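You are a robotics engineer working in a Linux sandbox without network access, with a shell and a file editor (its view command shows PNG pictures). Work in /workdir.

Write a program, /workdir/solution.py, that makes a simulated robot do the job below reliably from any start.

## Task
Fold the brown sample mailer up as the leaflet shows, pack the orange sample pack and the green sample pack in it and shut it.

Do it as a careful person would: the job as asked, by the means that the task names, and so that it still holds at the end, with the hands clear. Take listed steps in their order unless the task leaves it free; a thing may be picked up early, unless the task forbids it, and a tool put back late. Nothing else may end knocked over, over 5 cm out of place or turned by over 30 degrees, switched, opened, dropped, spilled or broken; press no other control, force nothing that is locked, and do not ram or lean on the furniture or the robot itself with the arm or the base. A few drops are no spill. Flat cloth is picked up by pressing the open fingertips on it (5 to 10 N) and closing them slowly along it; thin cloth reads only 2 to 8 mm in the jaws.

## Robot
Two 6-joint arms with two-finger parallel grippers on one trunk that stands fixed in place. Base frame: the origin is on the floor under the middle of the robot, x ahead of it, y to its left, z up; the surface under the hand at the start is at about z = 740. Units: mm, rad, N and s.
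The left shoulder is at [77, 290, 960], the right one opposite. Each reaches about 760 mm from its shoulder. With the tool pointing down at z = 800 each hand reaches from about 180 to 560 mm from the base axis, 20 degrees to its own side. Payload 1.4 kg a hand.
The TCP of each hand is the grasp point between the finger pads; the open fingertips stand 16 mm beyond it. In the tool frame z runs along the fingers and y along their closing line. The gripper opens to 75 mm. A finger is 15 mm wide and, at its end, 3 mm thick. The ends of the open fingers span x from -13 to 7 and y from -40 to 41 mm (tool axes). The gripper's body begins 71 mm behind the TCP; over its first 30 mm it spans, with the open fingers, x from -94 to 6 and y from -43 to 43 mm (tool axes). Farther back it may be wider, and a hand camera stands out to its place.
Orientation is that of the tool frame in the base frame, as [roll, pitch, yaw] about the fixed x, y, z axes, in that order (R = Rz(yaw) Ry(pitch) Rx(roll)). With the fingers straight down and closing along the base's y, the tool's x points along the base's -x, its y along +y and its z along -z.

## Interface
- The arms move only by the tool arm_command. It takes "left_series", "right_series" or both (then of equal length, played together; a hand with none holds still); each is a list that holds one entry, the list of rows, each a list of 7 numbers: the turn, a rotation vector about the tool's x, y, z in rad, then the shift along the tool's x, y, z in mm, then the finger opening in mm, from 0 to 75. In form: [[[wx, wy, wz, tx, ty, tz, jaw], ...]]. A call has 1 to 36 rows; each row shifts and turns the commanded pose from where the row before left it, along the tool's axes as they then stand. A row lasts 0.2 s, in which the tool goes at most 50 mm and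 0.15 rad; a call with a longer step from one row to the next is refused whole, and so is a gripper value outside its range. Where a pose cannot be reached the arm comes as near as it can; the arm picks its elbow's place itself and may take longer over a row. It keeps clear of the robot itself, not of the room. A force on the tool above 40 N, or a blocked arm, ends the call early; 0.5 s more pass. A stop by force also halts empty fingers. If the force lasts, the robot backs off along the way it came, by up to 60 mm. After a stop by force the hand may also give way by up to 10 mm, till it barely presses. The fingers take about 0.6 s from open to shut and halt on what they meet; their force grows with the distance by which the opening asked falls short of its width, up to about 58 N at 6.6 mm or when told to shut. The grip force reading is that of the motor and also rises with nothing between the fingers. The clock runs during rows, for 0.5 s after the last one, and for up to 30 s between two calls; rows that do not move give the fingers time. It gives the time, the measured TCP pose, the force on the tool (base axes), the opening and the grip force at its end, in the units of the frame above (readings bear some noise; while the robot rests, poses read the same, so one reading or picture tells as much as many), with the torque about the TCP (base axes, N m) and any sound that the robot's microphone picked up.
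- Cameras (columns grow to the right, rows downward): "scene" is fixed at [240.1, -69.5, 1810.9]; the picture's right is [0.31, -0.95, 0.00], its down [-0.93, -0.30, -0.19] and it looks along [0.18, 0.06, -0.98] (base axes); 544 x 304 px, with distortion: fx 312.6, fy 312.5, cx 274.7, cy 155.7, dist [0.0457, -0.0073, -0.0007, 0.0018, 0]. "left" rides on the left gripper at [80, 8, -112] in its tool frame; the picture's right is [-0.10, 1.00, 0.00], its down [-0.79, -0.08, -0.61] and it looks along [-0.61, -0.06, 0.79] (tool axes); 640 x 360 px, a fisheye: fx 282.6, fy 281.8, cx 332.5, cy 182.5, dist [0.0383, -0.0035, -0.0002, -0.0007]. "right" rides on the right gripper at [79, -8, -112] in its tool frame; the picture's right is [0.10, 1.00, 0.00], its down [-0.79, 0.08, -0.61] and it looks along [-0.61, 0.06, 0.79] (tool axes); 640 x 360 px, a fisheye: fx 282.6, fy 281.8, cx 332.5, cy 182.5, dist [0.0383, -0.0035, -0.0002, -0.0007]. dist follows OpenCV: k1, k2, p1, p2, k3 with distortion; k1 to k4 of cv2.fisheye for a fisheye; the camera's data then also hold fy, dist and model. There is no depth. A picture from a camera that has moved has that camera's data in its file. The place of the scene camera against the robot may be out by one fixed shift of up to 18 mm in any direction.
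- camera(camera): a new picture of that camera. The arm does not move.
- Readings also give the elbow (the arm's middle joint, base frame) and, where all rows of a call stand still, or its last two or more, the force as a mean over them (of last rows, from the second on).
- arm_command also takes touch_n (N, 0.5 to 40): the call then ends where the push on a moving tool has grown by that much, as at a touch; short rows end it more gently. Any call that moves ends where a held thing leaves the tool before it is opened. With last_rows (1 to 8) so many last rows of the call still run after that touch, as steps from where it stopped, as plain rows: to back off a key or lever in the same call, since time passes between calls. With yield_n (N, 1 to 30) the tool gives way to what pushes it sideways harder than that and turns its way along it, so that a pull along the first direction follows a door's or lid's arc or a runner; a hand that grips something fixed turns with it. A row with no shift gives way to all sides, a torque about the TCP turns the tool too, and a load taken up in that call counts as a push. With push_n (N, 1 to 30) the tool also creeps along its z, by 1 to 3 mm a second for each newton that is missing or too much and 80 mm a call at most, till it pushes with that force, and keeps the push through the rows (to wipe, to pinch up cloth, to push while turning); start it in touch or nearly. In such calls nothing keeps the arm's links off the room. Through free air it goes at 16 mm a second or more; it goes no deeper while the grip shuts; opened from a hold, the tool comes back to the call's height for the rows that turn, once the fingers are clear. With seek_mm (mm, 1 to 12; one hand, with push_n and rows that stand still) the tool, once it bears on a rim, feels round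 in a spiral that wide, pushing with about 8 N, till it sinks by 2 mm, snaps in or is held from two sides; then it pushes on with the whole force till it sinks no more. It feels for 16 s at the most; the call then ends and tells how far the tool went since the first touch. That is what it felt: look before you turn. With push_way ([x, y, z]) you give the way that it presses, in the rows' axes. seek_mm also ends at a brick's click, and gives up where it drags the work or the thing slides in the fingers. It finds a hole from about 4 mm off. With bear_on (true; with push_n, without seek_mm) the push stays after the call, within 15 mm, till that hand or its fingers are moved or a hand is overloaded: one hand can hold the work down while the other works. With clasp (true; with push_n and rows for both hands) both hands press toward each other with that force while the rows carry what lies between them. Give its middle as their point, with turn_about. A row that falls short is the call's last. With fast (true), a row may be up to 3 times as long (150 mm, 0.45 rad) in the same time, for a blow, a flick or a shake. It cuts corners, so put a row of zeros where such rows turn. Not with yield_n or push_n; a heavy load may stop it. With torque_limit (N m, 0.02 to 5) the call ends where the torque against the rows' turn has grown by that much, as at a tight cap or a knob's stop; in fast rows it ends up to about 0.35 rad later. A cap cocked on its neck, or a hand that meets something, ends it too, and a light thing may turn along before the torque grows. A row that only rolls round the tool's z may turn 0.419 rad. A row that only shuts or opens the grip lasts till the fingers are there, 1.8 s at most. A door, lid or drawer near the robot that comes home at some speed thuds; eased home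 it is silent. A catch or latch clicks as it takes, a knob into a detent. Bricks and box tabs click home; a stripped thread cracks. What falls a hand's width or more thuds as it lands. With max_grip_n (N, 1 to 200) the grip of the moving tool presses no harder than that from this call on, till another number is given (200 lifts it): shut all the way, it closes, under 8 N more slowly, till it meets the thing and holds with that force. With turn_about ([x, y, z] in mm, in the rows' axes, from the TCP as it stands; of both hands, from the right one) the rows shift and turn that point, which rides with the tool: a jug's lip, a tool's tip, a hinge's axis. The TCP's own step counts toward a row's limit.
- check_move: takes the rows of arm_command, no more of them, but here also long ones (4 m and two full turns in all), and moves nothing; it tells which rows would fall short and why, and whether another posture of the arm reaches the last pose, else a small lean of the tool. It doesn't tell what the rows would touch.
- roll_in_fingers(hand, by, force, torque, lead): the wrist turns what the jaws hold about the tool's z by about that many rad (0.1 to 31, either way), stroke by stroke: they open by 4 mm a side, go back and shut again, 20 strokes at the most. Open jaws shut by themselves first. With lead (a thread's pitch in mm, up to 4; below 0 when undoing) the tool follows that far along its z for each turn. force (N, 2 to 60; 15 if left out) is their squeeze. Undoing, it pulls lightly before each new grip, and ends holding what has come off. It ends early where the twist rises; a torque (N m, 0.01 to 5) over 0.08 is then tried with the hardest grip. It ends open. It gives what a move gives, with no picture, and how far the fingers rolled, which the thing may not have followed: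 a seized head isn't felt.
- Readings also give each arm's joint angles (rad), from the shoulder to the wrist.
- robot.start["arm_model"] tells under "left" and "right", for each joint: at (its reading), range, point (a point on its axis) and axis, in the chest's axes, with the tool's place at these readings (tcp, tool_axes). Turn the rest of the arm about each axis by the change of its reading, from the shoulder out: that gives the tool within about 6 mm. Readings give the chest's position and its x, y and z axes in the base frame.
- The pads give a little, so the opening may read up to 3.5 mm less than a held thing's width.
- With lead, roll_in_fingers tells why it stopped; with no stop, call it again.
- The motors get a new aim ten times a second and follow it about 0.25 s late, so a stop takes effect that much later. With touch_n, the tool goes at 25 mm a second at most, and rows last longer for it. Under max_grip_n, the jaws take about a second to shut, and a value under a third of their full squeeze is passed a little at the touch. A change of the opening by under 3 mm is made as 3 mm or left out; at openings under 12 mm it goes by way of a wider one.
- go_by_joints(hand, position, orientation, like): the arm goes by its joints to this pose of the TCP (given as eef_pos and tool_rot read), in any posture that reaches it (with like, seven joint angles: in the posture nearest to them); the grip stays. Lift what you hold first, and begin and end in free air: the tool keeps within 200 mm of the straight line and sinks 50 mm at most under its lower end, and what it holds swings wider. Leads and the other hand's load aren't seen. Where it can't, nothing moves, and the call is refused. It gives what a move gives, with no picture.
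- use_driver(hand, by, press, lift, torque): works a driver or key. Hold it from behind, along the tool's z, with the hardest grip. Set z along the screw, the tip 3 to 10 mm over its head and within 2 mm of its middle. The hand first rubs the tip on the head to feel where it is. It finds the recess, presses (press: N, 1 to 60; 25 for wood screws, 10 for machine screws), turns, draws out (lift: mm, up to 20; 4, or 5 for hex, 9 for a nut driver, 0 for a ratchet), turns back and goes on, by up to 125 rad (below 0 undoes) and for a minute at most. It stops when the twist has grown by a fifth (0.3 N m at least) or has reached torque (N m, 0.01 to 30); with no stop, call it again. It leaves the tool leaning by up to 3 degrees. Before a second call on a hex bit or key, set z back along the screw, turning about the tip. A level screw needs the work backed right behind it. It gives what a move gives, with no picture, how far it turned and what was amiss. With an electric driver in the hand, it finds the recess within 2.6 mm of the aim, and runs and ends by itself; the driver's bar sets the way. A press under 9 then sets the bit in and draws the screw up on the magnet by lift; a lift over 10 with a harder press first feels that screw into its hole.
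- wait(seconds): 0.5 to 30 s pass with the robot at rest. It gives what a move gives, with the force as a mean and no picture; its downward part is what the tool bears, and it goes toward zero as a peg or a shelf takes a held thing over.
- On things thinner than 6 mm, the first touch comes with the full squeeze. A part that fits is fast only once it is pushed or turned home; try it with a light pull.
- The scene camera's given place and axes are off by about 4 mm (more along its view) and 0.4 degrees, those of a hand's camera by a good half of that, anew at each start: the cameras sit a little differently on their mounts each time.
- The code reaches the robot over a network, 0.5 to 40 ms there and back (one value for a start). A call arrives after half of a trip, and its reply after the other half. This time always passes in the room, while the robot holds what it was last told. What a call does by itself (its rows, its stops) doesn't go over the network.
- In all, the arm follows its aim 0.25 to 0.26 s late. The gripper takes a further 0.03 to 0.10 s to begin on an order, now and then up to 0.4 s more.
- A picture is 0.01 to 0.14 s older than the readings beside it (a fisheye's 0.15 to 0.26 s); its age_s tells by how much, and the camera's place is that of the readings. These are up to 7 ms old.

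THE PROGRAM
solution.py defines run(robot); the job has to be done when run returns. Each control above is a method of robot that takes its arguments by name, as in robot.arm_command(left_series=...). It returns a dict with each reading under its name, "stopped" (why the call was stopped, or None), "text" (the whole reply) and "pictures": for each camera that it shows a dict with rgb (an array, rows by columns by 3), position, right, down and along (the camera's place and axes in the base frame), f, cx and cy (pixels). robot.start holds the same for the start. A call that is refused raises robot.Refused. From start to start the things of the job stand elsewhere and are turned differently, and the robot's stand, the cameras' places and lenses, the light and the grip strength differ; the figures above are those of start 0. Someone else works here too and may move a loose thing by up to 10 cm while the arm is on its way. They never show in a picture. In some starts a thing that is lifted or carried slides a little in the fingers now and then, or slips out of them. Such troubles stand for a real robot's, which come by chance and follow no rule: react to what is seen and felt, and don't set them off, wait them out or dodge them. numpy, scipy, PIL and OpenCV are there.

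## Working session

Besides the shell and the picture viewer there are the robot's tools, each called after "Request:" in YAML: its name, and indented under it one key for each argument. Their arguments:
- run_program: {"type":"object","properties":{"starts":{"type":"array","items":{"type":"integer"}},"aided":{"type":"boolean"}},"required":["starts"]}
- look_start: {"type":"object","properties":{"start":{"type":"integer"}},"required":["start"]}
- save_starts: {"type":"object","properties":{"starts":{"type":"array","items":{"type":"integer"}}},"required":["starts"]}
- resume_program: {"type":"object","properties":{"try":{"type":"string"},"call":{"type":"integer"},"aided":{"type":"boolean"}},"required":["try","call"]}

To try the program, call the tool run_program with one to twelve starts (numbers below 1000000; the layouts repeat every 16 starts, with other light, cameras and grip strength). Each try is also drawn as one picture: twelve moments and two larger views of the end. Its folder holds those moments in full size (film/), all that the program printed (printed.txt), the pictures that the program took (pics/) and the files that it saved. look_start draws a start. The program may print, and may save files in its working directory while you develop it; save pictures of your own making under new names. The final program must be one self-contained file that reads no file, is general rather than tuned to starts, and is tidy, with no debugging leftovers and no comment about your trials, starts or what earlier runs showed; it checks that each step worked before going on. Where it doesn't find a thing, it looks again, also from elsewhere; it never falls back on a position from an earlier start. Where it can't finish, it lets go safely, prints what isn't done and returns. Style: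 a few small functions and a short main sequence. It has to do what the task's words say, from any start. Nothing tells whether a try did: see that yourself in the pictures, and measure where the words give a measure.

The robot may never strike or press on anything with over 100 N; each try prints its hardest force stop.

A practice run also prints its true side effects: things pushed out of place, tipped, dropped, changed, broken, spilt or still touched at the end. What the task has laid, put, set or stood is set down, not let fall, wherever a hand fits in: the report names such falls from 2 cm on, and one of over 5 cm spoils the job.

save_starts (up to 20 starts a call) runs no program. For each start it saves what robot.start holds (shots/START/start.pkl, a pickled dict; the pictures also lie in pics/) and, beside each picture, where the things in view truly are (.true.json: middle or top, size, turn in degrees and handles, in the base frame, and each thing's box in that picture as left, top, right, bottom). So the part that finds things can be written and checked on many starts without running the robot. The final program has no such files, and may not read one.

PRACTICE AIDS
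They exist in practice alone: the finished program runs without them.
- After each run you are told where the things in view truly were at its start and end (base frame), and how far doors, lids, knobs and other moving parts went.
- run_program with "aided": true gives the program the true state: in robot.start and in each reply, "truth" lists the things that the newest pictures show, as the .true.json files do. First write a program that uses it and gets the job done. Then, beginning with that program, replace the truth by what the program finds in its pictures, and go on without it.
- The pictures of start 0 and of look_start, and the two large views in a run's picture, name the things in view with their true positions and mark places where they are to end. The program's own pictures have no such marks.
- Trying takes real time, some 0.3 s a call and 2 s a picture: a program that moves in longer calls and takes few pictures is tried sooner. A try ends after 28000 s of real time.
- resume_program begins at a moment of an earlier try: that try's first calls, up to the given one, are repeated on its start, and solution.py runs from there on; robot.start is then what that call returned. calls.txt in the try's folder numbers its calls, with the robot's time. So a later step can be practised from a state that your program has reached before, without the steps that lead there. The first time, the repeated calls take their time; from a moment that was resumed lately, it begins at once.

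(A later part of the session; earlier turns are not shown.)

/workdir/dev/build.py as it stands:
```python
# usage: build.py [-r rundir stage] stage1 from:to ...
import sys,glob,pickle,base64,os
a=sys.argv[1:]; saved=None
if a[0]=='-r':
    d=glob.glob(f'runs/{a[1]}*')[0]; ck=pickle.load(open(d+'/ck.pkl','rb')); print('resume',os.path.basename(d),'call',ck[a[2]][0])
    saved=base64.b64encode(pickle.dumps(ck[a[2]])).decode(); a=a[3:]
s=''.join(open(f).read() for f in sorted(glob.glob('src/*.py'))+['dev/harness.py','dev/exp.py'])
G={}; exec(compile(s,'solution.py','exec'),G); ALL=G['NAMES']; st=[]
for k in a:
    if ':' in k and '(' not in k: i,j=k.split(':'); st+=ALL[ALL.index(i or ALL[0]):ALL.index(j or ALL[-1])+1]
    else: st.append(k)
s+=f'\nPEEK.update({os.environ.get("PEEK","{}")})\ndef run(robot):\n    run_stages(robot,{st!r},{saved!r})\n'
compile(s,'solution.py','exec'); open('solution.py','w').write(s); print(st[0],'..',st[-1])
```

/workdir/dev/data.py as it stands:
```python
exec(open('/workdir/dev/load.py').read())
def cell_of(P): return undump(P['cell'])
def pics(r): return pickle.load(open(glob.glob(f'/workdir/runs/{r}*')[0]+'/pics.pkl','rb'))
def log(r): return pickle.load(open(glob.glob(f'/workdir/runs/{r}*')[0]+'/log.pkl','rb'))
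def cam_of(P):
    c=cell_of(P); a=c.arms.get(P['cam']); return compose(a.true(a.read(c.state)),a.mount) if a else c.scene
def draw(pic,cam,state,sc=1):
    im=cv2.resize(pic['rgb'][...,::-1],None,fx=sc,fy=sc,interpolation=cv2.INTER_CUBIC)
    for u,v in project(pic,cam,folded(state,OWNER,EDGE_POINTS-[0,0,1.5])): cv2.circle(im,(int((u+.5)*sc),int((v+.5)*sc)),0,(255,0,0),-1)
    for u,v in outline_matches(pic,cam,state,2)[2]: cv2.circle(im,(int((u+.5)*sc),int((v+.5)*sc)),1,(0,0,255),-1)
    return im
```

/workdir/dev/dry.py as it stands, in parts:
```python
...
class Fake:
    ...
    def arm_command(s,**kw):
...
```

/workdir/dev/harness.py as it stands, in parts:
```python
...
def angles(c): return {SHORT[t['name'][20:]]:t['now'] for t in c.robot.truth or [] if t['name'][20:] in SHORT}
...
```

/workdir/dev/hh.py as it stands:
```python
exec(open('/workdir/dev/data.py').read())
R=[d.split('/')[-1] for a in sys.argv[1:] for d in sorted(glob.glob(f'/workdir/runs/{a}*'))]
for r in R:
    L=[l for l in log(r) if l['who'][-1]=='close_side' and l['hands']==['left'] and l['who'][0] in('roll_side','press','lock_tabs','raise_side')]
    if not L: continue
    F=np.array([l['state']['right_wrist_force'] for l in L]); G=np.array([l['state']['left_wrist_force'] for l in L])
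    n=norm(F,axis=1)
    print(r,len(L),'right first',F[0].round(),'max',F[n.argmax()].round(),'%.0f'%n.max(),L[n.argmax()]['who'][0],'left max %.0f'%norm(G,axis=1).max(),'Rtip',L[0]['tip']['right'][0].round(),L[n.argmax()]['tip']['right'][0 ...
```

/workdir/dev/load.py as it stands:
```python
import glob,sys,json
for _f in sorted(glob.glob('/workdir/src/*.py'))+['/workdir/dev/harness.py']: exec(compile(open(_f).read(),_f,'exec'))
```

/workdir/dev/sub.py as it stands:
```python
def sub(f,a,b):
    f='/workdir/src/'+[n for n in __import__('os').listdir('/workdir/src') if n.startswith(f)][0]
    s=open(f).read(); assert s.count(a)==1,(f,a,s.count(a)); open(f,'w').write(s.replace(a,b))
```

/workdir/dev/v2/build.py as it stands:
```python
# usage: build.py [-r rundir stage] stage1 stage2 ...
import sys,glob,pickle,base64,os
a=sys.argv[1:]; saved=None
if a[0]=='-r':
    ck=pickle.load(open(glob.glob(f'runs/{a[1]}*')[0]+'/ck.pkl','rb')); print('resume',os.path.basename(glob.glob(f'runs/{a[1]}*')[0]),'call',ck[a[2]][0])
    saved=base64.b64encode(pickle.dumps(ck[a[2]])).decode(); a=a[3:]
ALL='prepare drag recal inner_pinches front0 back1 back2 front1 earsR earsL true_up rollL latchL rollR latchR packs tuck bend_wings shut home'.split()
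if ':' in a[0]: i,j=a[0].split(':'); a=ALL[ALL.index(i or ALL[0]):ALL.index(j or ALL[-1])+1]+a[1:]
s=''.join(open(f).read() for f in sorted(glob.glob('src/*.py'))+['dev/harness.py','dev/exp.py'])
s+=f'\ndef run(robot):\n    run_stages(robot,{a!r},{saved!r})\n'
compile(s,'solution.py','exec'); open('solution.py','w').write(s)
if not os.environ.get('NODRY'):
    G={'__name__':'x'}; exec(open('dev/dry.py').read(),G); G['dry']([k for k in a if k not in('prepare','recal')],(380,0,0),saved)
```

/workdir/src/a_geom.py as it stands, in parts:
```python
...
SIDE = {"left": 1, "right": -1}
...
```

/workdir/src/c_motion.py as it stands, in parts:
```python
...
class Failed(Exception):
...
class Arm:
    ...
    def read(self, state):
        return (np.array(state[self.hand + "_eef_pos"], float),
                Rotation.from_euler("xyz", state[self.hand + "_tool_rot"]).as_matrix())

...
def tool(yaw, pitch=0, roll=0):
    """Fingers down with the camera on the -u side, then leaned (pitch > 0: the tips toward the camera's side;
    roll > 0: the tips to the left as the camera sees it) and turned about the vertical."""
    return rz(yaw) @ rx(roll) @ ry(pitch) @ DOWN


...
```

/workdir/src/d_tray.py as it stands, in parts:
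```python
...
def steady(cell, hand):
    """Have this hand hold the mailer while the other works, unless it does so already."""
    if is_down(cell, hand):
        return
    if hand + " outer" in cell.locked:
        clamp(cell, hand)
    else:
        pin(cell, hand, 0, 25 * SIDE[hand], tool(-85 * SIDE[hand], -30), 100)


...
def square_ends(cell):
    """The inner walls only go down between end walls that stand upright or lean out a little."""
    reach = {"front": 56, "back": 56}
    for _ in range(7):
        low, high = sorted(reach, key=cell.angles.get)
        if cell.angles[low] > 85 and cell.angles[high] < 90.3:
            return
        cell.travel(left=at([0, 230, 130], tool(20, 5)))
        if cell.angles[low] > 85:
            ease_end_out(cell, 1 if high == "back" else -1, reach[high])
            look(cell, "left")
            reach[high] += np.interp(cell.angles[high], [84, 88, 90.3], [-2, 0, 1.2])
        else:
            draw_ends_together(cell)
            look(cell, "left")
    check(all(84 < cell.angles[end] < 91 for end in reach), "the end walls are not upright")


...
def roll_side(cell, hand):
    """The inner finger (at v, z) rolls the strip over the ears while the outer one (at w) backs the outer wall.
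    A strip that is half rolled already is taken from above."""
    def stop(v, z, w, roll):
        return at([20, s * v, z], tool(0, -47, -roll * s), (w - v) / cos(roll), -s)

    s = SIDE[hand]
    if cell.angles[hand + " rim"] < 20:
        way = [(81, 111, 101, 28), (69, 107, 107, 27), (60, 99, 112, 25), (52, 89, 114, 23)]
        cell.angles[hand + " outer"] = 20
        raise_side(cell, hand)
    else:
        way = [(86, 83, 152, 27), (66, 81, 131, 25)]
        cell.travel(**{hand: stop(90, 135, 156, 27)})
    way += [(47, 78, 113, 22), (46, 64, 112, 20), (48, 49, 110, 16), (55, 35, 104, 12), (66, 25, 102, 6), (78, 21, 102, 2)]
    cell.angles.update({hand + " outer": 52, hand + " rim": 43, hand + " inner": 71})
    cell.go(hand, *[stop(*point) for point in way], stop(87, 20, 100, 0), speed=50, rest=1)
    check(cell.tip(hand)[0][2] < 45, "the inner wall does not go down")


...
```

```bash
cd /workdir && python3 dev/hh.py 133; python3 dev/p.py 133 square_ends close_sideL | cut -c1-150; cat > /tmp/t.py <<'EOF'
exec(open('/workdir/dev/data.py').read())
for l in log(sys.argv[1]):
    if l['who'][-1]=='close_side' and l['who'][0] in('roll_side','press','lock_tabs'): print(l['n'],l['who'][0],l['tip']['right'][0].round(),np.round(l['state']['right_wrist_force']),l['tip']['left'][0].round(),np.round(l['state']['left_wrist_force']))
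EOF
python3 /tmp/t.py 133
```

```text
133_start1002 23 right first [-0. -1. 23.] max [-1. -1. 23.] 23 raise_side left max 33 Rtip [ -5. -30.   0.] [ -5. -30.   0.]
# 133_start1002
333 square_ends: L[0 230 129] e[0 0 -2] f[-1 0 1] |[2 1 0]|
334 draw_ends_together: L[-2 172 92] e[-2 2 -3] f[0 0 2] g72/0 |[2 1 0]|
335 draw_ends_together: L[1 73 83] e[-1 1 -2] f[1 0 1] g72/0 |[2 1 0]|
336 draw_ends_together: L[-1 71 63] e[-3 -1 0] f[-2 1 10] g71/0 |[2 1 0]| B=82 LBe=96
337 draw_ends_together: L[1 71 56] f[-2 3 14] g38/0 F=92 B=92
338 draw_ends_together: L[3 170 116] e[3 0 1] f[-3 -2 2] B=90 LBe=91
341 LOOK [385 -2 0] F=92 B=90
342 square_ends: L[0 231 129] e[0 1 -2] f[0 1 2] |[1 1 1]|
343 ease_end_out: L[-1 171 110] e[-1 1 -2] f[4 0 -1]
344 ease_end_out: L[-48 56 51] e[-4 2 -1] f[0 1 3]
345 ease_end_out: L[-48 55 51] f[4 -1 -1]
346 settle: L[-47 53 53] f[0 0 -2]
347 settle: L[-48 55 51] f[3 -2 -2]
348 settle: L[-47 53 53] f[-1 2 -1]
349 settle: L[-50 55 51] e[-2 1 -1] f[2 -1 -2]
350 ease_end_out: L[-58 55 51] e[-2 1 -1] f[5 0 -2] F=88
351 ease_end_out: L[3 170 121] e[3 0 -1] f[-4 0 0] |[1 1 1]|
354 LOOK [387 0 0] moved [2 1 0] F=88
357 LOOK [387 -1 0]
358 raise_side: L[-6 244 83] e[-3 0 -3] f[-1 1 2]
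359 raise_side: L[-5 249 19] e[-2 -1 -1] f[1 0 2]
360 raise_side: L[-5 240 4] e[-2 -1 -2] f[0 1 1]
361 settle: L[1 242 6] e[4 1 0] f[-1 -1 0]
362 settle: L[-5 240 5] e[-2 0 -1] f[1 2 -3]
363 settle: L[0 241 6] e[3 0 1] f[-1 0 -2]
364 settle: L[-5 241 5] e[-2 0 -1] f[1 2 -4]
365 raise_side: L[-7 223 6] e[-4 0 0] f[2 0 -3]
366 raise_side: L[11 107 111] e[-5 0 -2] f[-1 1 1] Lo=70 Lt=8 Li=34
367 roll_side: L[26 93 31] e[6 -2 6] f[-2 2 2] g13/6 Lo=90 Lt=49 Li=124
368 roll_side: L[23 93 27] e[3 -2 2] f[1 0 2] g12/5 R[-5 -30 1] e[-4 -5 -5] f[-1 -1 20]
369 lock_tabs: L[26 91 17] e[2 -1 3] f[-6 4 14] g19/1 Lt=74 Li=96
370 press: L[26 91 16] e[2 -1 3] f[-10 3 17] g19/1
371 press: L[26 91 16] e[2 -1 3] f[-11 5 24] g19/1
372 lock_tabs: L[26 93 19] e[2 -1 2] f[-1 0 2] g14/1 Lt=67 Li=108
373 lock_tabs: L[26 93 18] e[2 -1 1] f[-2 1 3] g14/0 R[-4 -29 1] e[-4 -4 -5] f[1 -2 21]
374 lock_tabs: L[26 95 19] e[2 -1 2] f[2 -2 0] g9/20 Lt=70
375 lock_tabs: L[26 92 19] e[2 -2 2] f[-2 1 2] g15/1 Lt=66
376 lock_tabs: L[26 95 19] e[2 -1 2] f[2 -2 0] g9/6 Li=112 F=86
377 lock_tabs: L[26 98 17] e[2 2 1] f[-4 -6 11] g9/5
378 press: L[25 98 15] e[1 2 2] f[-5 -6 22] g9/6 Lt=70
379 press: L[24 100 14] e[0 4 1] f[-7 -6 26] g9/6 Lt=73 Li=107
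380 press: L[23 100 12] e[-1 4 0] f[-8 -7 26] g9/6
381 press: L[22 101 10] e[-2 5 -2] f[-9 -6 26] g9/6 Lt=77 Li=104
[call 382 heard: click, click]
382 press: L[21 102 8] e[-3 6 -4] f[-8 -4 27] g9/7 Lt=80 Li=100
383 lock_tabs: L[25 92 19] e[1 -1 2] f[0 0 -3] g16/0 F=88
384 lock_tabs: L[23 94 14] f[-7 2 21] g14/1 Lt=90 Li=91
385 lock_tabs: L[24 94 13] e[0 0 4] f[-12 3 30] g14/2
386 lock_tabs: L[25 96 14] e[1 0 5] f[-11 0 30] g9/23
END close_sideL 649
367 roll_side [ -2. -27.   4.] [-1. -2. 10.] [26. 93. 31.] [-2.  2.  2.]
368 roll_side [ -5. -30.   1.] [-1. -1. 20.] [23. 93. 27.] [1. 0. 2.]
369 lock_tabs [ -5. -30.   1.] [-0. -2. 20.] [26. 91. 17.] [-6.  4. 14.]
370 press [ -5. -30.   1.] [-0.  0. 20.] [26. 91. 17.] [-10.   3.  17.]
371 press [ -4. -30.   1.] [ 0. -0. 19.] [26. 91. 16.] [-11.   5.  24.]
372 lock_tabs [ -2. -27.   4.] [-2. -3.  8.] [26. 93. 19.] [-1.  0.  2.]
373 lock_tabs [ -4. -29.   1.] [ 1. -2. 21.] [26. 93. 18.] [-2.  1.  3.]
374 lock_tabs [ -4. -29.   1.] [-0. -2. 20.] [26. 95. 19.] [ 2. -2. -0.]
375 lock_tabs [ -4. -29.   1.] [ 0. -1. 20.] [26. 92. 19.] [-2.  1.  2.]
376 lock_tabs [ -4. -29.   1.] [ 0. -2. 20.] [26. 95. 19.] [ 2. -2.  0.]
377 lock_tabs [ -4. -29.   1.] [ 0. -2. 20.] [26. 98. 17.] [-4. -6. 11.]
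378 press [ -4. -29.   1.] [ 0. -1. 19.] [25. 98. 15.] [-5. -6. 22.]
379 press [ -4. -29.   1.] [-1. -2. 18.] [24. 99. 14.] [-7. -6. 26.]
380 press [ -4. -29.   1.] [ 0. -1. 20.] [ 23. 100.  12.] [-8. -7. 26.]
381 press [ -4. -29.   1.] [-0. -1. 20.] [ 22. 101.  10.] [-9. -6. 26.]
382 press [ -4. -29.   1.] [ 0. -1. 20.] [ 21. 102.   8.] [-8. -4. 27.]
383 lock_tabs [ -4. -29.   1.] [ 1. -2. 20.] [25. 92. 19.] [-0.  0. -3.]
384 lock_tabs [ -4. -29.   1.] [ 1. -1. 19.] [23. 94. 13.] [-7.  2. 21.]
385 lock_tabs [ -4. -29.   1.] [ 1. -1. 19.] [24. 94. 13.] [-12.   3.  30.]
386 lock_tabs [ -4. -29.   1.] [ 0. -3. 19.] [25. 96. 14.] [-11.   0.  30.]
```

```bash
cd /workdir && ls runs/131_start1002; sed -n 386,418p runs/131_start1002/calls.txt | cut -c1-220; cat dev/peek.py
```

```text
calls.txt
film
film.png
pics
printed.txt
solution.py
386 644.4 s arm_command
387 645.3 s arm_command
388 646.4 s arm_command
389 650.4 s arm_command
390 656.0 s arm_command
391 657.3 s arm_command
392 659.1 s arm_command
393 660.3 s arm_command
394 661.4 s arm_command
395 662.5 s arm_command
396 663.5 s arm_command
397 664.7 s arm_command
398 666.2 s arm_command
399 671.0 s arm_command
400 672.2 s arm_command
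401 673.7 s arm_command
402 676.0 s arm_command
403 677.2 s arm_command
404 677.2 s camera
405 677.2 s camera
406 677.2 s camera
407 680.5 s arm_command
408 682.2 s arm_command
409 683.4 s arm_command
410 684.5 s arm_command
411 684.5 s camera
412 684.5 s camera
413 689.2 s arm_command
414 693.4 s arm_command
415 694.6 s arm_command
416 696.1 s arm_command
417 701.1 s arm_command
418 702.2 s arm_command
def run(robot):
    s=robot.start
    print({k:v for k,v in s.items() if k.startswith(('left_','right_')) and 'elbow' not in k and 'joint' not in k})
    for c in('left','right','scene'): robot.camera(camera=c)
    print(robot.wait(seconds=1)['right_wrist_force'])
```

```bash
cd /workdir && cat > solution.py <<'EOF'
def run(robot):
    s=robot.start
    print({k:v for k,v in s.items() if k.startswith(('left_','right_','stop')) and 'elbow' not in k and 'joint' not in k})
    print(s['text'][:300])
EOF
```

```text
(no output)
```

Request:
resume_program:
  try: "131_start1002"
  call: 395

```text
start 1002: the program ran to its end; ended at 663 s after 0 calls; force stops 0; side effects: sample mailer is still touched; sample mailer left inner is still touched; sample mailer left roll is still touched; picture: runs/134_start1002/film.png
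truly, at the start (base frame, mm): brown sample mailer middle [391.0, 101.0, 741.0], turned -78.0 degrees; orange sample pack middle [413.0, 478.0, 749.0], turned 130.0 degrees; brown sample mailer inside top [394.0, 101.0, 743.0], turned -78.0 degrees; green sample pack middle [466.0, -183.0, 749.0], turned 16.0 degrees; brown sample mailer left front ear middle [275.0, 200.0, 741.0], turned to -0.0 degrees (shut 90.0, open 0.0); brown sample mailer left outer wall middle [362.0, 228.0, 741.0], turned to 0.0 degrees (shut 90.0, open 0.0); brown sample mailer left wall top middle [355.0, 262.0, 741.0], turned to 0.0 degrees (shut 90.0, open 0.0); brown sample mailer front wall middle [300.0, 81.0, 741.0], turned to 0.0 degrees (shut 90.0, open 0.0); brown sample mailer left inner wall middle [348.0, 295.0, 741.0], turned to 0.0 degrees (shut 90.0, open 0.0); brown sample mailer left back ear middle [454.0, 240.0, 741.0], turned to 0.0 degrees (shut 90.0, open 0.0); brown sample mailer back wall middle [481.0, 121.0, 741.0], turned to -0.0 degrees (shut 90.0, open 0.0); brown sample mailer right front ear middle [327.0, -39.0, 741.0], turned to -0.0 degrees (shut 90.0, open 0.0); brown sample mailer right outer wall middle [419.0, -26.0, 741.0], turned to 0.0 degrees (shut 90.0, open 0.0); brown sample mailer left lid wing middle [548.0, 248.0, 741.0], turned to 0.0 degrees (shut 90.0, open 0.0); brown sample mailer right inner wall middle [433.0, -94.0, 741.0], turned to 0.0 degrees (shut 90.0, open 0.0); brown sample mailer right wall top middle [426.0, -60.0, 741.0], turned to 0.0 degrees (shut 90.0, open 0.0)
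truly, at the end (base frame, mm): brown sample mailer middle [395.0, 5.0, 741.0], turned -90.0 degrees; orange sample pack middle [374.0, 445.0, 749.0], turned -180.0 degrees; brown sample mailer left inner wall middle [396.0, 91.0, 776.0], turned to 92.9 degrees (shut 90.0, open 0.0); brown sample mailer left outer wall middle [396.0, 103.0, 773.0], turned to 89.8 degrees (shut 90.0, open 0.0); brown sample mailer left wall top middle [396.0, 100.0, 805.0], turned to 76.6 degrees (shut 90.0, open 0.0); brown sample mailer left front ear middle [361.0, 99.0, 772.0], turned to 90.5 degrees (shut 90.0, open 0.0); brown sample mailer right front ear middle [361.0, -90.0, 772.0], turned to 91.2 degrees (shut 90.0, open 0.0); brown sample mailer right back ear middle [429.0, -89.0, 772.0], turned to 91.9 degrees (shut 90.0, open 0.0); brown sample mailer front wall middle [333.0, 5.0, 773.0], turned to 89.2 degrees (shut 90.0, open 0.0); brown sample mailer back wall middle [457.0, 5.0, 773.0], turned to 89.9 degrees (shut 90.0, open 0.0); brown sample mailer right outer wall middle [395.0, -125.0, 742.0], turned to 0.0 degrees (shut 90.0, open 0.0); brown sample mailer left lid wing middle [499.0, 115.0, 849.0], turned to 1.3 degrees (shut 90.0, open 0.0); brown sample mailer lid middle [498.0, 4.0, 848.0], turned to -43.2 degrees (shut 90.0, open 0.0); brown sample mailer right lid wing middle [498.0, -106.0, 849.0], turned to 0.0 degrees (shut 90.0, open 0.0); brown sample mailer right inner wall middle [395.0, -193.0, 751.0], turned to 17.2 degrees (shut 90.0, open 0.0); brown sample mailer tuck flap middle [559.0, 4.0, 912.0], turned to -1.3 degrees (shut 90.0, open 0.0)
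truly, parts that move: brown sample mailer left front ear turns from 90 (shut) to 0 (open) degrees: -0 at the start, -0 to 90.5 on the way, 90.5 at the end; brown sample mailer left outer wall turns from 90 (shut) to 0 (open) degrees: 0 at the start, 0 to 89.8 on the way, 89.8 at the end; brown sample mailer left wall top turns from 90 (shut) to 0 (open) degrees: 0 at the start, 0 to 76.6 on the way, 76.6 at the end; brown sample mailer front wall turns from 90 (shut) to 0 (open) degrees: 0 at the start, 0 to 89.2 on the way, 89.2 at the end; brown sample mailer left inner wall turns from 90 (shut) to 0 (open) degrees: 0 at the start, 0 to 93.2 on the way, 92.9 at the end; brown sample mailer left back ear turns from 90 (shut) to 0 (open) degrees: 0 at the start, 0 to 0 on the way, 0 at the end; brown sample mailer back wall turns from 90 (shut) to 0 (open) degrees: -0 at the start, -0 to 89.9 on the way, 89.9 at the end; brown sample mailer right front ear turns from 90 (shut) to 0 (open) degrees: -0 at the start, -0 to 91.2 on the way, 91.2 at the end
{'stopped': None, 'left_eef_pos': [409.1, 88.0, 775.6], 'left_tool_rot': [3.11, 0.881, 3.119], 'left_wrist_force': [-9.1, 2.4, 25.8], 'left_mean force': [-9.44, 2.11, 25.27], 'left_ft_torque': [-0.02, 1.02, -0.12], 'left_finger_gap': 19.4, 'left_grasp_force': 1.7, 'right_eef_pos': [386.6, -26.9, 758.1], 'right_tool_rot': [-3.126, 0.529, -1.648], 'right_wrist_force': [0.6, -0.4, 20.9], 'right_mean force': [0.53, 0.16, 20.59], 'right_ft_torque': [0.07, 0.07, -0.04], 'right_finger_gap': 0.0, 'right_grasp_force': 37.1}
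time: 662.5
left_eef_pos: [409.1, 88.0, 775.6]
left_tool_rot: [3.11, 0.881, 3.119]
left_wrist_force: [-9.1, 2.4, 25.8]
left_mean force: [-9.44, 2.11, 25.27]
left_ft_torque: [-0.02, 1.02, -0.12]
left_finger_gap: 19.4
left_grasp_force: 1.7
left_joint angles: [0.714, 0.527, 0.0, 2.33, -0.45, 2.114, 0.4
```

```bash
cd /workdir && cat > solution.py <<'EOF'
import numpy as np
from scipy.spatial.transform import Rotation
def run(robot):
    s=robot.start
    R=Rotation.from_euler('xyz',s['left_tool_rot']).as_matrix()
    def pr(s): print(s['time'],(s['stopped'] or '')[:90],s['left_eef_pos'],s['left_tool_rot'],s['left_wrist_force'],s['left_finger_gap'],'R',s['right_eef_pos'],s['right_wrist_force'],s['right_ft_torque'])
    up=R.T@[0,0,1.0]
    pr(robot.arm_command(left_series=[[[0,-0.02,0,*(up*7),16.5],[0,-0.02,0,*(up*7),14]]]))
    for i in range(3):
        pr(robot.arm_command(left_series=[[[0,0,0,*(up*2),14]]]))
EOF
```

```text
(no output)
```

Request:
resume_program:
  try: "131_start1002"
  call: 395

```text
start 1002: the program ran to its end; ended at 666 s after 4 calls; force stops 0; side effects: sample mailer is still touched; sample mailer left side is still touched; sample mailer left inner is still touched; picture: runs/135_start1002/film.png
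truly, at the start (base frame, mm): brown sample mailer middle [391.0, 101.0, 741.0], turned -78.0 degrees; orange sample pack middle [413.0, 478.0, 749.0], turned 130.0 degrees; brown sample mailer inside top [394.0, 101.0, 743.0], turned -78.0 degrees; green sample pack middle [466.0, -183.0, 749.0], turned 16.0 degrees; brown sample mailer left front ear middle [275.0, 200.0, 741.0], turned to -0.0 degrees (shut 90.0, open 0.0); brown sample mailer left outer wall middle [362.0, 228.0, 741.0], turned to 0.0 degrees (shut 90.0, open 0.0); brown sample mailer left wall top middle [355.0, 262.0, 741.0], turned to 0.0 degrees (shut 90.0, open 0.0); brown sample mailer front wall middle [300.0, 81.0, 741.0], turned to 0.0 degrees (shut 90.0, open 0.0); brown sample mailer left inner wall middle [348.0, 295.0, 741.0], turned to 0.0 degrees (shut 90.0, open 0.0); brown sample mailer left back ear middle [454.0, 240.0, 741.0], turned to 0.0 degrees (shut 90.0, open 0.0); brown sample mailer back wall middle [481.0, 121.0, 741.0], turned to -0.0 degrees (shut 90.0, open 0.0); brown sample mailer right front ear middle [327.0, -39.0, 741.0], turned to -0.0 degrees (shut 90.0, open 0.0); brown sample mailer right outer wall middle [419.0, -26.0, 741.0], turned to 0.0 degrees (shut 90.0, open 0.0); brown sample mailer left lid wing middle [548.0, 248.0, 741.0], turned to 0.0 degrees (shut 90.0, open 0.0); brown sample mailer right inner wall middle [433.0, -94.0, 741.0], turned to 0.0 degrees (shut 90.0, open 0.0); brown sample mailer right wall top middle [426.0, -60.0, 741.0], turned to 0.0 degrees (shut 90.0, open 0.0)
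truly, at the end (base frame, mm): brown sample mailer middle [395.0, 5.0, 741.0], turned -90.0 degrees; orange sample pack middle [374.0, 445.0, 749.0], turned -180.0 degrees; brown sample mailer left inner wall middle [395.0, 94.0, 777.0], turned to 110.8 degrees (shut 90.0, open 0.0); brown sample mailer left outer wall middle [395.0, 103.0, 773.0], turned to 89.8 degrees (shut 90.0, open 0.0); brown sample mailer left back ear middle [429.0, 100.0, 772.0], turned to 89.6 degrees (shut 90.0, open 0.0); brown sample mailer left wall top middle [395.0, 100.0, 806.0], turned to 63.6 degrees (shut 90.0, open 0.0); brown sample mailer left front ear middle [361.0, 100.0, 772.0], turned to 89.6 degrees (shut 90.0, open 0.0); brown sample mailer right front ear middle [361.0, -90.0, 772.0], turned to 91.2 degrees (shut 90.0, open 0.0); brown sample mailer right back ear middle [429.0, -89.0, 772.0], turned to 91.9 degrees (shut 90.0, open 0.0); brown sample mailer front wall middle [333.0, 5.0, 773.0], turned to 89.2 degrees (shut 90.0, open 0.0); brown sample mailer back wall middle [457.0, 5.0, 773.0], turned to 89.8 degrees (shut 90.0, open 0.0); brown sample mailer right outer wall middle [395.0, -125.0, 742.0], turned to 0.0 degrees (shut 90.0, open 0.0); brown sample mailer left lid wing middle [498.0, 115.0, 849.0], turned to 1.3 degrees (shut 90.0, open 0.0); brown sample mailer lid middle [498.0, 5.0, 848.0], turned to -43.2 degrees (shut 90.0, open 0.0); brown sample mailer right lid wing middle [499.0, -106.0, 849.0], turned to 0.0 degrees (shut 90.0, open 0.0); brown sample mailer right inner wall middle [395.0, -193.0, 751.0], turned to 17.2 degrees (shut 90.0, open 0.0)
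truly, parts that move: brown sample mailer left front ear turns from 90 (shut) to 0 (open) degrees: -0 at the start, -0 to 90.5 on the way, 89.6 at the end; brown sample mailer left outer wall turns from 90 (shut) to 0 (open) degrees: 0 at the start, 0 to 89.8 on the way, 89.8 at the end; brown sample mailer left wall top turns from 90 (shut) to 0 (open) degrees: 0 at the start, 0 to 76.6 on the way, 63.6 at the end; brown sample mailer front wall turns from 90 (shut) to 0 (open) degrees: 0 at the start, 0 to 89.2 on the way, 89.2 at the end; brown sample mailer left inner wall turns from 90 (shut) to 0 (open) degrees: 0 at the start, 0 to 110.8 on the way, 110.8 at the end; brown sample mailer left back ear turns from 90 (shut) to 0 (open) degrees: 0 at the start, 0 to 89.6 on the way, 89.6 at the end; brown sample mailer back wall turns from 90 (shut) to 0 (open) degrees: -0 at the start, -0 to 89.9 on the way, 89.8 at the end; brown sample mailer right front ear turns from 90 (shut) to 0 (open) degrees: -0 at the start, -0 to 91.2 on the way, 91.2 at the end
664.1 stopped in row 2 (left hand): the held thing left the tool; the commanded pose is now the  [403.1, 89.3, 779.3] [3.107, 0.885, 3.11] [-0.3, 1.1, 1.0] 14.1 R [390.1, -23.4, 762.4] [1.3, -1.1, 8.6] [-0.04, 0.01, -0.01]
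664.9  [403.2, 88.7, 780.0] [3.108, 0.886, 3.11] [1.8, -1.2, -2.7] 14.1 R [390.2, -23.2, 762.7] [0.4, -1.1, 7.5] [-0.01, 0.01, -0.01]
665.6  [403.5, 89.2, 782.1] [3.108, 0.885, 3.112] [0.8, -1.1, -4.0] 14.1 R [390.2, -23.2, 762.7] [0.5, 0.4, 7.4] [-0.07, 0.04, 0.02]
666.3  [402.2, 88.4, 783.8] [3.108, 0.885, 3.109] [1.7, -0.1, -4.1] 14.1 R [390.2, -23.2, 762.7] [0.2, -0.7, 7.4] [-0.07, 0.04, -0.01]
```

```bash
cd /workdir && cat > solution.py <<'EOF'
def run(robot):
    s=robot.start
    print({k:v for k,v in s.items() if k not in('pictures','text','arm_model') and 'elbow' not in k and 'joint' not in k and 'chest' not in k})
EOF
```

```text
(no output)
```

Request:
resume_program:
  try: "131_start1002"
  call: 396

```text
start 1002: the program ran to its end; ended at 664 s after 0 calls; force stops 1, the hardest at 40 N; side effects: sample mailer is still touched; sample mailer left inner is still touched; sample mailer left roll is still touched; picture: runs/136_start1002/film.png
truly, at the start (base frame, mm): brown sample mailer middle [391.0, 101.0, 741.0], turned -78.0 degrees; orange sample pack middle [413.0, 478.0, 749.0], turned 130.0 degrees; brown sample mailer inside top [394.0, 101.0, 743.0], turned -78.0 degrees; green sample pack middle [466.0, -183.0, 749.0], turned 16.0 degrees; brown sample mailer left front ear middle [275.0, 200.0, 741.0], turned to -0.0 degrees (shut 90.0, open 0.0); brown sample mailer left outer wall middle [362.0, 228.0, 741.0], turned to 0.0 degrees (shut 90.0, open 0.0); brown sample mailer left wall top middle [355.0, 262.0, 741.0], turned to 0.0 degrees (shut 90.0, open 0.0); brown sample mailer front wall middle [300.0, 81.0, 741.0], turned to 0.0 degrees (shut 90.0, open 0.0); brown sample mailer left inner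 wall middle [348.0, 295.0, 741.0], turned to 0.0 degrees (shut 90.0, open 0.0); brown sample mailer left back ear middle [454.0, 240.0, 741.0], turned to 0.0 degrees (shut 90.0, open 0.0); brown sample mailer back wall middle [481.0, 121.0, 741.0], turned to -0.0 degrees (shut 90.0, open 0.0); brown sample mailer right front ear middle [327.0, -39.0, 741.0], turned to -0.0 degrees (shut 90.0, open 0.0); brown sample mailer right outer wall middle [419.0, -26.0, 741.0], turned to 0.0 degrees (shut 90.0, open 0.0); brown sample mailer left lid wing middle [548.0, 248.0, 741.0], turned to 0.0 degrees (shut 90.0, open 0.0); brown sample mailer right inner wall middle [433.0, -94.0, 741.0], turned to 0.0 degrees (shut 90.0, open 0.0); brown sample mailer right wall top middle [426.0, -60.0, 741.0], turned to 0.0 degrees (shut 90.0, open 0.0)
truly, at the end (base frame, mm): brown sample mailer middle [396.0, 5.0, 741.0], turned -90.0 degrees; orange sample pack middle [374.0, 445.0, 749.0], turned -180.0 degrees; brown sample mailer inside top [400.0, 5.0, 743.0], turned -90.0 degrees; brown sample mailer left outer wall middle [396.0, 103.0, 773.0], turned to 89.7 degrees (shut 90.0, open 0.0); brown sample mailer left inner wall middle [396.0, 94.0, 776.0], turned to 108.5 degrees (shut 90.0, open 0.0); brown sample mailer left wall top middle [396.0, 100.0, 806.0], turned to 66.4 degrees (shut 90.0, open 0.0); brown sample mailer left front ear middle [361.0, 100.0, 772.0], turned to 89.6 degrees (shut 90.0, open 0.0); brown sample mailer right front ear middle [362.0, -90.0, 772.0], turned to 91.2 degrees (shut 90.0, open 0.0); brown sample mailer right back ear middle [430.0, -89.0, 772.0], turned to 91.9 degrees (shut 90.0, open 0.0); brown sample mailer front wall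 middle [334.0, 5.0, 773.0], turned to 89.2 degrees (shut 90.0, open 0.0); brown sample mailer back wall middle [458.0, 5.0, 773.0], turned to 89.8 degrees (shut 90.0, open 0.0); brown sample mailer right outer wall middle [396.0, -125.0, 742.0], turned to 0.0 degrees (shut 90.0, open 0.0); brown sample mailer left lid wing middle [499.0, 115.0, 849.0], turned to 1.3 degrees (shut 90.0, open 0.0); brown sample mailer lid middle [499.0, 5.0, 848.0], turned to -43.2 degrees (shut 90.0, open 0.0); brown sample mailer right lid wing middle [500.0, -105.0, 849.0], turned to 0.0 degrees (shut 90.0, open 0.0); brown sample mailer right inner wall middle [396.0, -193.0, 751.0], turned to 17.2 degrees (shut 90.0, open 0.0)
truly, parts that move: brown sample mailer left front ear turns from 90 (shut) to 0 (open) degrees: -0 at the start, -0 to 90.5 on the way, 89.6 at the end; brown sample mailer left outer wall turns from 90 (shut) to 0 (open) degrees: 0 at the start, 0 to 89.8 on the way, 89.7 at the end; brown sample mailer left wall top turns from 90 (shut) to 0 (open) degrees: 0 at the start, 0 to 76.6 on the way, 66.4 at the end; brown sample mailer front wall turns from 90 (shut) to 0 (open) degrees: 0 at the start, 0 to 89.2 on the way, 89.2 at the end; brown sample mailer left inner wall turns from 90 (shut) to 0 (open) degrees: 0 at the start, 0 to 108.5 on the way, 108.5 at the end; brown sample mailer left back ear turns from 90 (shut) to 0 (open) degrees: 0 at the start, 0 to 0 on the way, 0 at the end; brown sample mailer back wall turns from 90 (shut) to 0 (open) degrees: -0 at the start, -0 to 89.9 on the way, 89.8 at the end; brown sample mailer right front ear turns from 90 (shut) to 0 (open) degrees: -0 at the start, -0 to 91.2 on the way, 91.2 at the end
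{'stopped': 'stopped in row 2 (right hand): the force on the tool passed its limit at 40 N (the readings are from after the stop); the commanded pose is now the measured one', 'time': 663.5, 'left_eef_pos': [409.3, 90.0, 779.1], 'left_tool_rot': [3.115, 0.885, 3.124], 'left_wrist_force': [-3.0, 2.4, 5.6], 'left_ft_torque': [0.04, 0.07, -0.03], 'left_finger_gap': 14.4, 'left_grasp_force': 0.8, 'right_eef_pos': [389.3, -23.9, 762.4], 'right_tool_rot': [-3.115, 0.548, -1.642], 'right_wrist_force': [0.7, -0.3, 9.0], 'right_ft_torque': [-0.07, 0.06, 0.01], 'right_finger_gap': 0.8, 'right_grasp_force': 3.1, 'stops so far': '1, the hardest at 40 N', 'stopped in row 2 (right hand)': 'the force on the tool passed its limit at 40 N (the readings are from after the stop); the commanded pose is now the measured one'}
```

```bash
cd /workdir && cat > solution.py <<'EOF'
import numpy as np
from scipy.spatial.transform import Rotation
def run(robot):
    s=robot.start
    R=Rotation.from_euler('xyz',s['left_tool_rot']).as_matrix()
    def pr(s): print((s['stopped'] or '')[:60],s['left_eef_pos'],s['left_tool_rot'],np.round(s['left_wrist_force']),'R',s['right_eef_pos'],np.round(s['right_wrist_force']),s['right_ft_torque'])
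    w=R.T@[0.025,0,0]
    for i in range(9):
        pr(robot.arm_command(left_series=[[[*w,0,0,0,14]]]))
EOF
```

```text
(no output)
```

Request:
resume_program:
  try: "131_start1002"
  call: 396

```text
start 1002: the program ran to its end; ended at 671 s after 9 calls; force stops 2, the hardest at 40 N; side effects: sample mailer is still touched; sample mailer left side is still touched; sample mailer left inner is still touched; sample mailer left roll is still touched; picture: runs/137_start1002/film.png
truly, at the start (base frame, mm): brown sample mailer middle [391.0, 101.0, 741.0], turned -78.0 degrees; orange sample pack middle [413.0, 478.0, 749.0], turned 130.0 degrees; brown sample mailer inside top [394.0, 101.0, 743.0], turned -78.0 degrees; green sample pack middle [466.0, -183.0, 749.0], turned 16.0 degrees; brown sample mailer left front ear middle [275.0, 200.0, 741.0], turned to -0.0 degrees (shut 90.0, open 0.0); brown sample mailer left outer wall middle [362.0, 228.0, 741.0], turned to 0.0 degrees (shut 90.0, open 0.0); brown sample mailer left wall top middle [355.0, 262.0, 741.0], turned to 0.0 degrees (shut 90.0, open 0.0); brown sample mailer front wall middle [300.0, 81.0, 741.0], turned to 0.0 degrees (shut 90.0, open 0.0); brown sample mailer left inner wall middle [348.0, 295.0, 741.0], turned to 0.0 degrees (shut 90.0, open 0.0); brown sample mailer left back ear middle [454.0, 240.0, 741.0], turned to 0.0 degrees (shut 90.0, open 0.0); brown sample mailer back wall middle [481.0, 121.0, 741.0], turned to -0.0 degrees (shut 90.0, open 0.0); brown sample mailer right front ear middle [327.0, -39.0, 741.0], turned to -0.0 degrees (shut 90.0, open 0.0); brown sample mailer right outer wall middle [419.0, -26.0, 741.0], turned to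 0.0 degrees (shut 90.0, open 0.0); brown sample mailer left lid wing middle [548.0, 248.0, 741.0], turned to 0.0 degrees (shut 90.0, open 0.0); brown sample mailer right inner wall middle [433.0, -94.0, 741.0], turned to 0.0 degrees (shut 90.0, open 0.0); brown sample mailer right wall top middle [426.0, -60.0, 741.0], turned to 0.0 degrees (shut 90.0, open 0.0)
truly, at the end (base frame, mm): brown sample mailer middle [399.0, -3.0, 742.0], turned -90.0 degrees; orange sample pack middle [374.0, 445.0, 749.0], turned -180.0 degrees; brown sample mailer inside top [403.0, -3.0, 744.0], turned -90.0 degrees; brown sample mailer left back ear middle [434.0, 92.0, 773.0], turned to 90.0 degrees (shut 90.0, open 0.0); brown sample mailer left outer wall middle [400.0, 95.0, 774.0], turned to 90.4 degrees (shut 90.0, open 0.0); brown sample mailer left inner wall middle [400.0, 89.0, 777.0], turned to 113.4 degrees (shut 90.0, open 0.0); brown sample mailer left wall top middle [400.0, 92.0, 807.0], turned to 66.5 degrees (shut 90.0, open 0.0); brown sample mailer left front ear middle [365.0, 92.0, 773.0], turned to 90.0 degrees (shut 90.0, open 0.0); brown sample mailer front wall middle [337.0, -2.0, 773.0], turned to 89.1 degrees (shut 90.0, open 0.0); brown sample mailer right front ear middle [364.0, -97.0, 772.0], turned to 91.1 degrees (shut 90.0, open 0.0); brown sample mailer right back ear middle [432.0, -97.0, 772.0], turned to 91.8 degrees (shut 90.0, open 0.0); brown sample mailer back wall middle [461.0, -3.0, 774.0], turned to 89.7 degrees (shut 90.0, open 0.0); brown sample mailer right outer wall middle [398.0, -133.0, 742.0], turned to 0.7 degrees (shut 90.0, open 0.0); brown sample mailer left lid wing middle [503.0, 106.0, 850.0], turned to 1.3 degrees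 (shut 90.0, open 0.0); brown sample mailer lid middle [502.0, -4.0, 849.0], turned to -43.2 degrees (shut 90.0, open 0.0); brown sample mailer right lid wing middle [502.0, -114.0, 849.0], turned to 0.0 degrees (shut 90.0, open 0.0)
truly, parts that move: brown sample mailer left front ear turns from 90 (shut) to 0 (open) degrees: -0 at the start, -0 to 90.5 on the way, 90 at the end; brown sample mailer left outer wall turns from 90 (shut) to 0 (open) degrees: 0 at the start, 0 to 90.4 on the way, 90.4 at the end; brown sample mailer left wall top turns from 90 (shut) to 0 (open) degrees: 0 at the start, 0 to 76.6 on the way, 66.5 at the end; brown sample mailer front wall turns from 90 (shut) to 0 (open) degrees: 0 at the start, 0 to 89.2 on the way, 89.1 at the end; brown sample mailer left inner wall turns from 90 (shut) to 0 (open) degrees: 0 at the start, 0 to 113.4 on the way, 113.4 at the end; brown sample mailer left back ear turns from 90 (shut) to 0 (open) degrees: 0 at the start, 0 to 90 on the way, 90 at the end; brown sample mailer back wall turns from 90 (shut) to 0 (open) degrees: -0 at the start, -0 to 89.9 on the way, 89.7 at the end; brown sample mailer right front ear turns from 90 (shut) to 0 (open) degrees: -0 at the start, -0 to 91.2 on the way, 91.1 at the end
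 [410.3, 89.3, 779.0] [3.08, 0.887, 3.1] [-4.  4.  4.] R [389.6, -23.3, 762.7] [-1. -2.  7.] [-0.04, 0.0, 0.0]
 [410.7, 88.8, 779.4] [3.049, 0.888, 3.077] [-2.  1.  2.] R [389.6, -23.3, 762.7] [-2. -2.  7.] [-0.01, 0.02, 0.0]
 [410.8, 89.2, 779.4] [3.018, 0.883, 3.058] [-3.  3.  4.] R [389.6, -23.4, 762.7] [-2. -2.  6.] [0.0, 0.04, 0.01]
 [410.8, 89.7, 779.4] [2.978, 0.887, 3.028] [-2.  4.  4.] R [389.6, -23.4, 762.7] [-2. -2.  7.] [-0.01, 0.0, 0.01]
 [410.8, 90.0, 779.6] [2.934, 0.885, 2.997] [-3.  5.  2.] R [389.6, -23.4, 762.7] [-2. -1.  6.] [0.0, -0.02, -0.05]
 [411.4, 90.0, 779.5] [2.899, 0.881, 2.974] [-4.  5.  7.] R [389.8, -23.5, 762.7] [-1. -1.  6.] [-0.01, 0.05, 0.0]
 [411.2, 89.8, 779.6] [2.88, 0.88, 2.962] [-3.  6.  4.] R [389.8, -23.5, 762.7] [-1. -2.  6.] [-0.02, 0.01, 0.02]
stopped in row 1 (right hand): the force on the tool passed  [413.6, 83.3, 780.5] [2.943, 0.888, 3.023] [0. 4. 5.] R [391.2, -25.9, 763.6] [-2. -4.  3.] [0.02, 0.01, 0.0]
 [413.9, 82.1, 780.6] [2.944, 0.886, 3.025] [-4. 11.  9.] R [391.7, -26.7, 763.6] [-0. -5.  6.] [0.01, -0.01, 0.03]
```

```bash
cd /workdir && cat dev/lv.py; python3 - <<'EOF'
exec(open('/workdir/dev/data.py').read())
P=pics('133_start1002')
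ims=[]
for p in P:
    if p['who'][-1] in('raise_front','close_side') and p['cam']!='scene': print(p['n'],p['who'],p['cam']); ims.append(p)
sel=[[p for p in ims if p['who'][-1]=='raise_front'][-1],ims[-1]]
cv2.imwrite('v/a.png',np.vstack([cv2.resize(p['pic']['rgb'][0:260,160:520,::-1],None,fx=2.4,fy=2.4,interpolation=cv2.INTER_CUBIC) for p in sel]))
EOF
```

```text
# lv.py run n... : pictures with the fitted model (-n: raw)
exec(open('/workdir/dev/data.py').read())
Ps=pics(sys.argv[1]); ims=[]
for n in map(int,sys.argv[2:]):
    P=[P for P in Ps if P['n']==abs(n)][0]; pic=P['pic']; im=pic['rgb'][...,::-1].copy()
    if n>0:
        shape,(v,)=fit_mailer([(pic,cam_of(P),(1,.15))],P.get('shape',cell_of(P).shape()),0,(3,2)); im=draw(pic,v[1],shape); print(n,P['cam'],support(shape,[v]))
    ims.append(cv2.resize(im,(640,360)))
while len(ims)%2: ims.append(ims[0]*0)
cv2.imwrite('/workdir/v/a.png',np.vstack([np.hstack(ims[i:i+2]) for i in range(0,len(ims),2)]))
240 ['picture', 'view', 'look', 'slide', 'raise_front'] left
241 ['picture', 'view', 'look', 'slide', 'raise_front'] right
280 ['picture', 'view', 'look', 'raise_front'] right
356 ['picture', 'view', 'look', 'close_side'] left
```

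View /workdir/v/a.png

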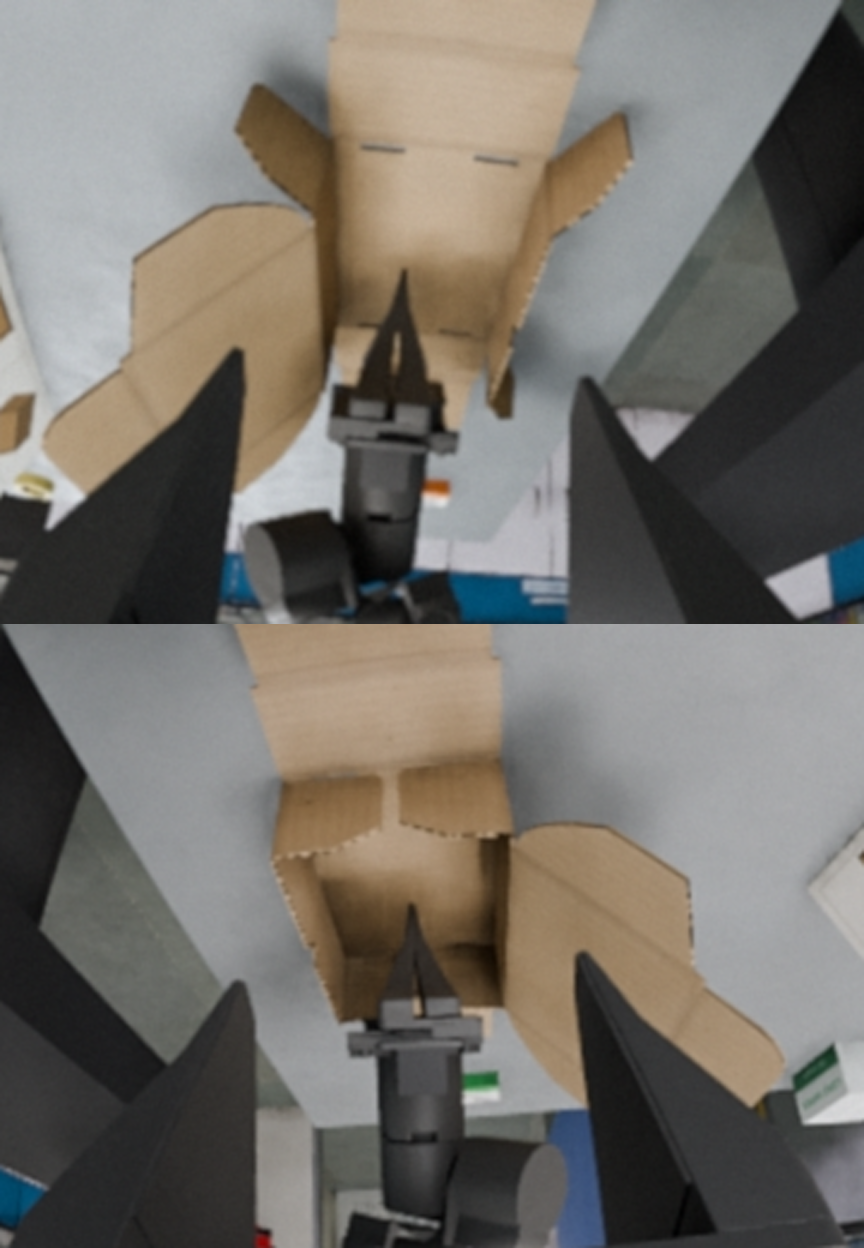

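```bash
cd /workdir && python3 - <<'EOF'
exec(open('dev/sub.py').read())
sub('d_','tool(-85 * SIDE[hand], -30), 100)','tool(-85 * SIDE[hand], -40), 100)')
sub('d_','''    reach = {"front": 56, "back": 56}
''','''    reach = {"front": 56, "back": 56}
    steady(cell, "right")
''')
sub('d_','''    if cell.angles[hand + " rim"] < 20:
''','''    if sum(cell.angles[hand + part] for part in (" outer", " rim", " inner")) < 115:
''')
EOF
cat > dev/exp.py <<'EOF'

_lock0=lock_tabs; _done=set()
def lock_tabs(cell,hand):
    if hand not in _done:
        _done.add(hand); raise Failed('injected')
    _lock0(cell,hand)
EOF
python3 dev/build.py :release_tray
```

```text
calibrate .. release_tray
```

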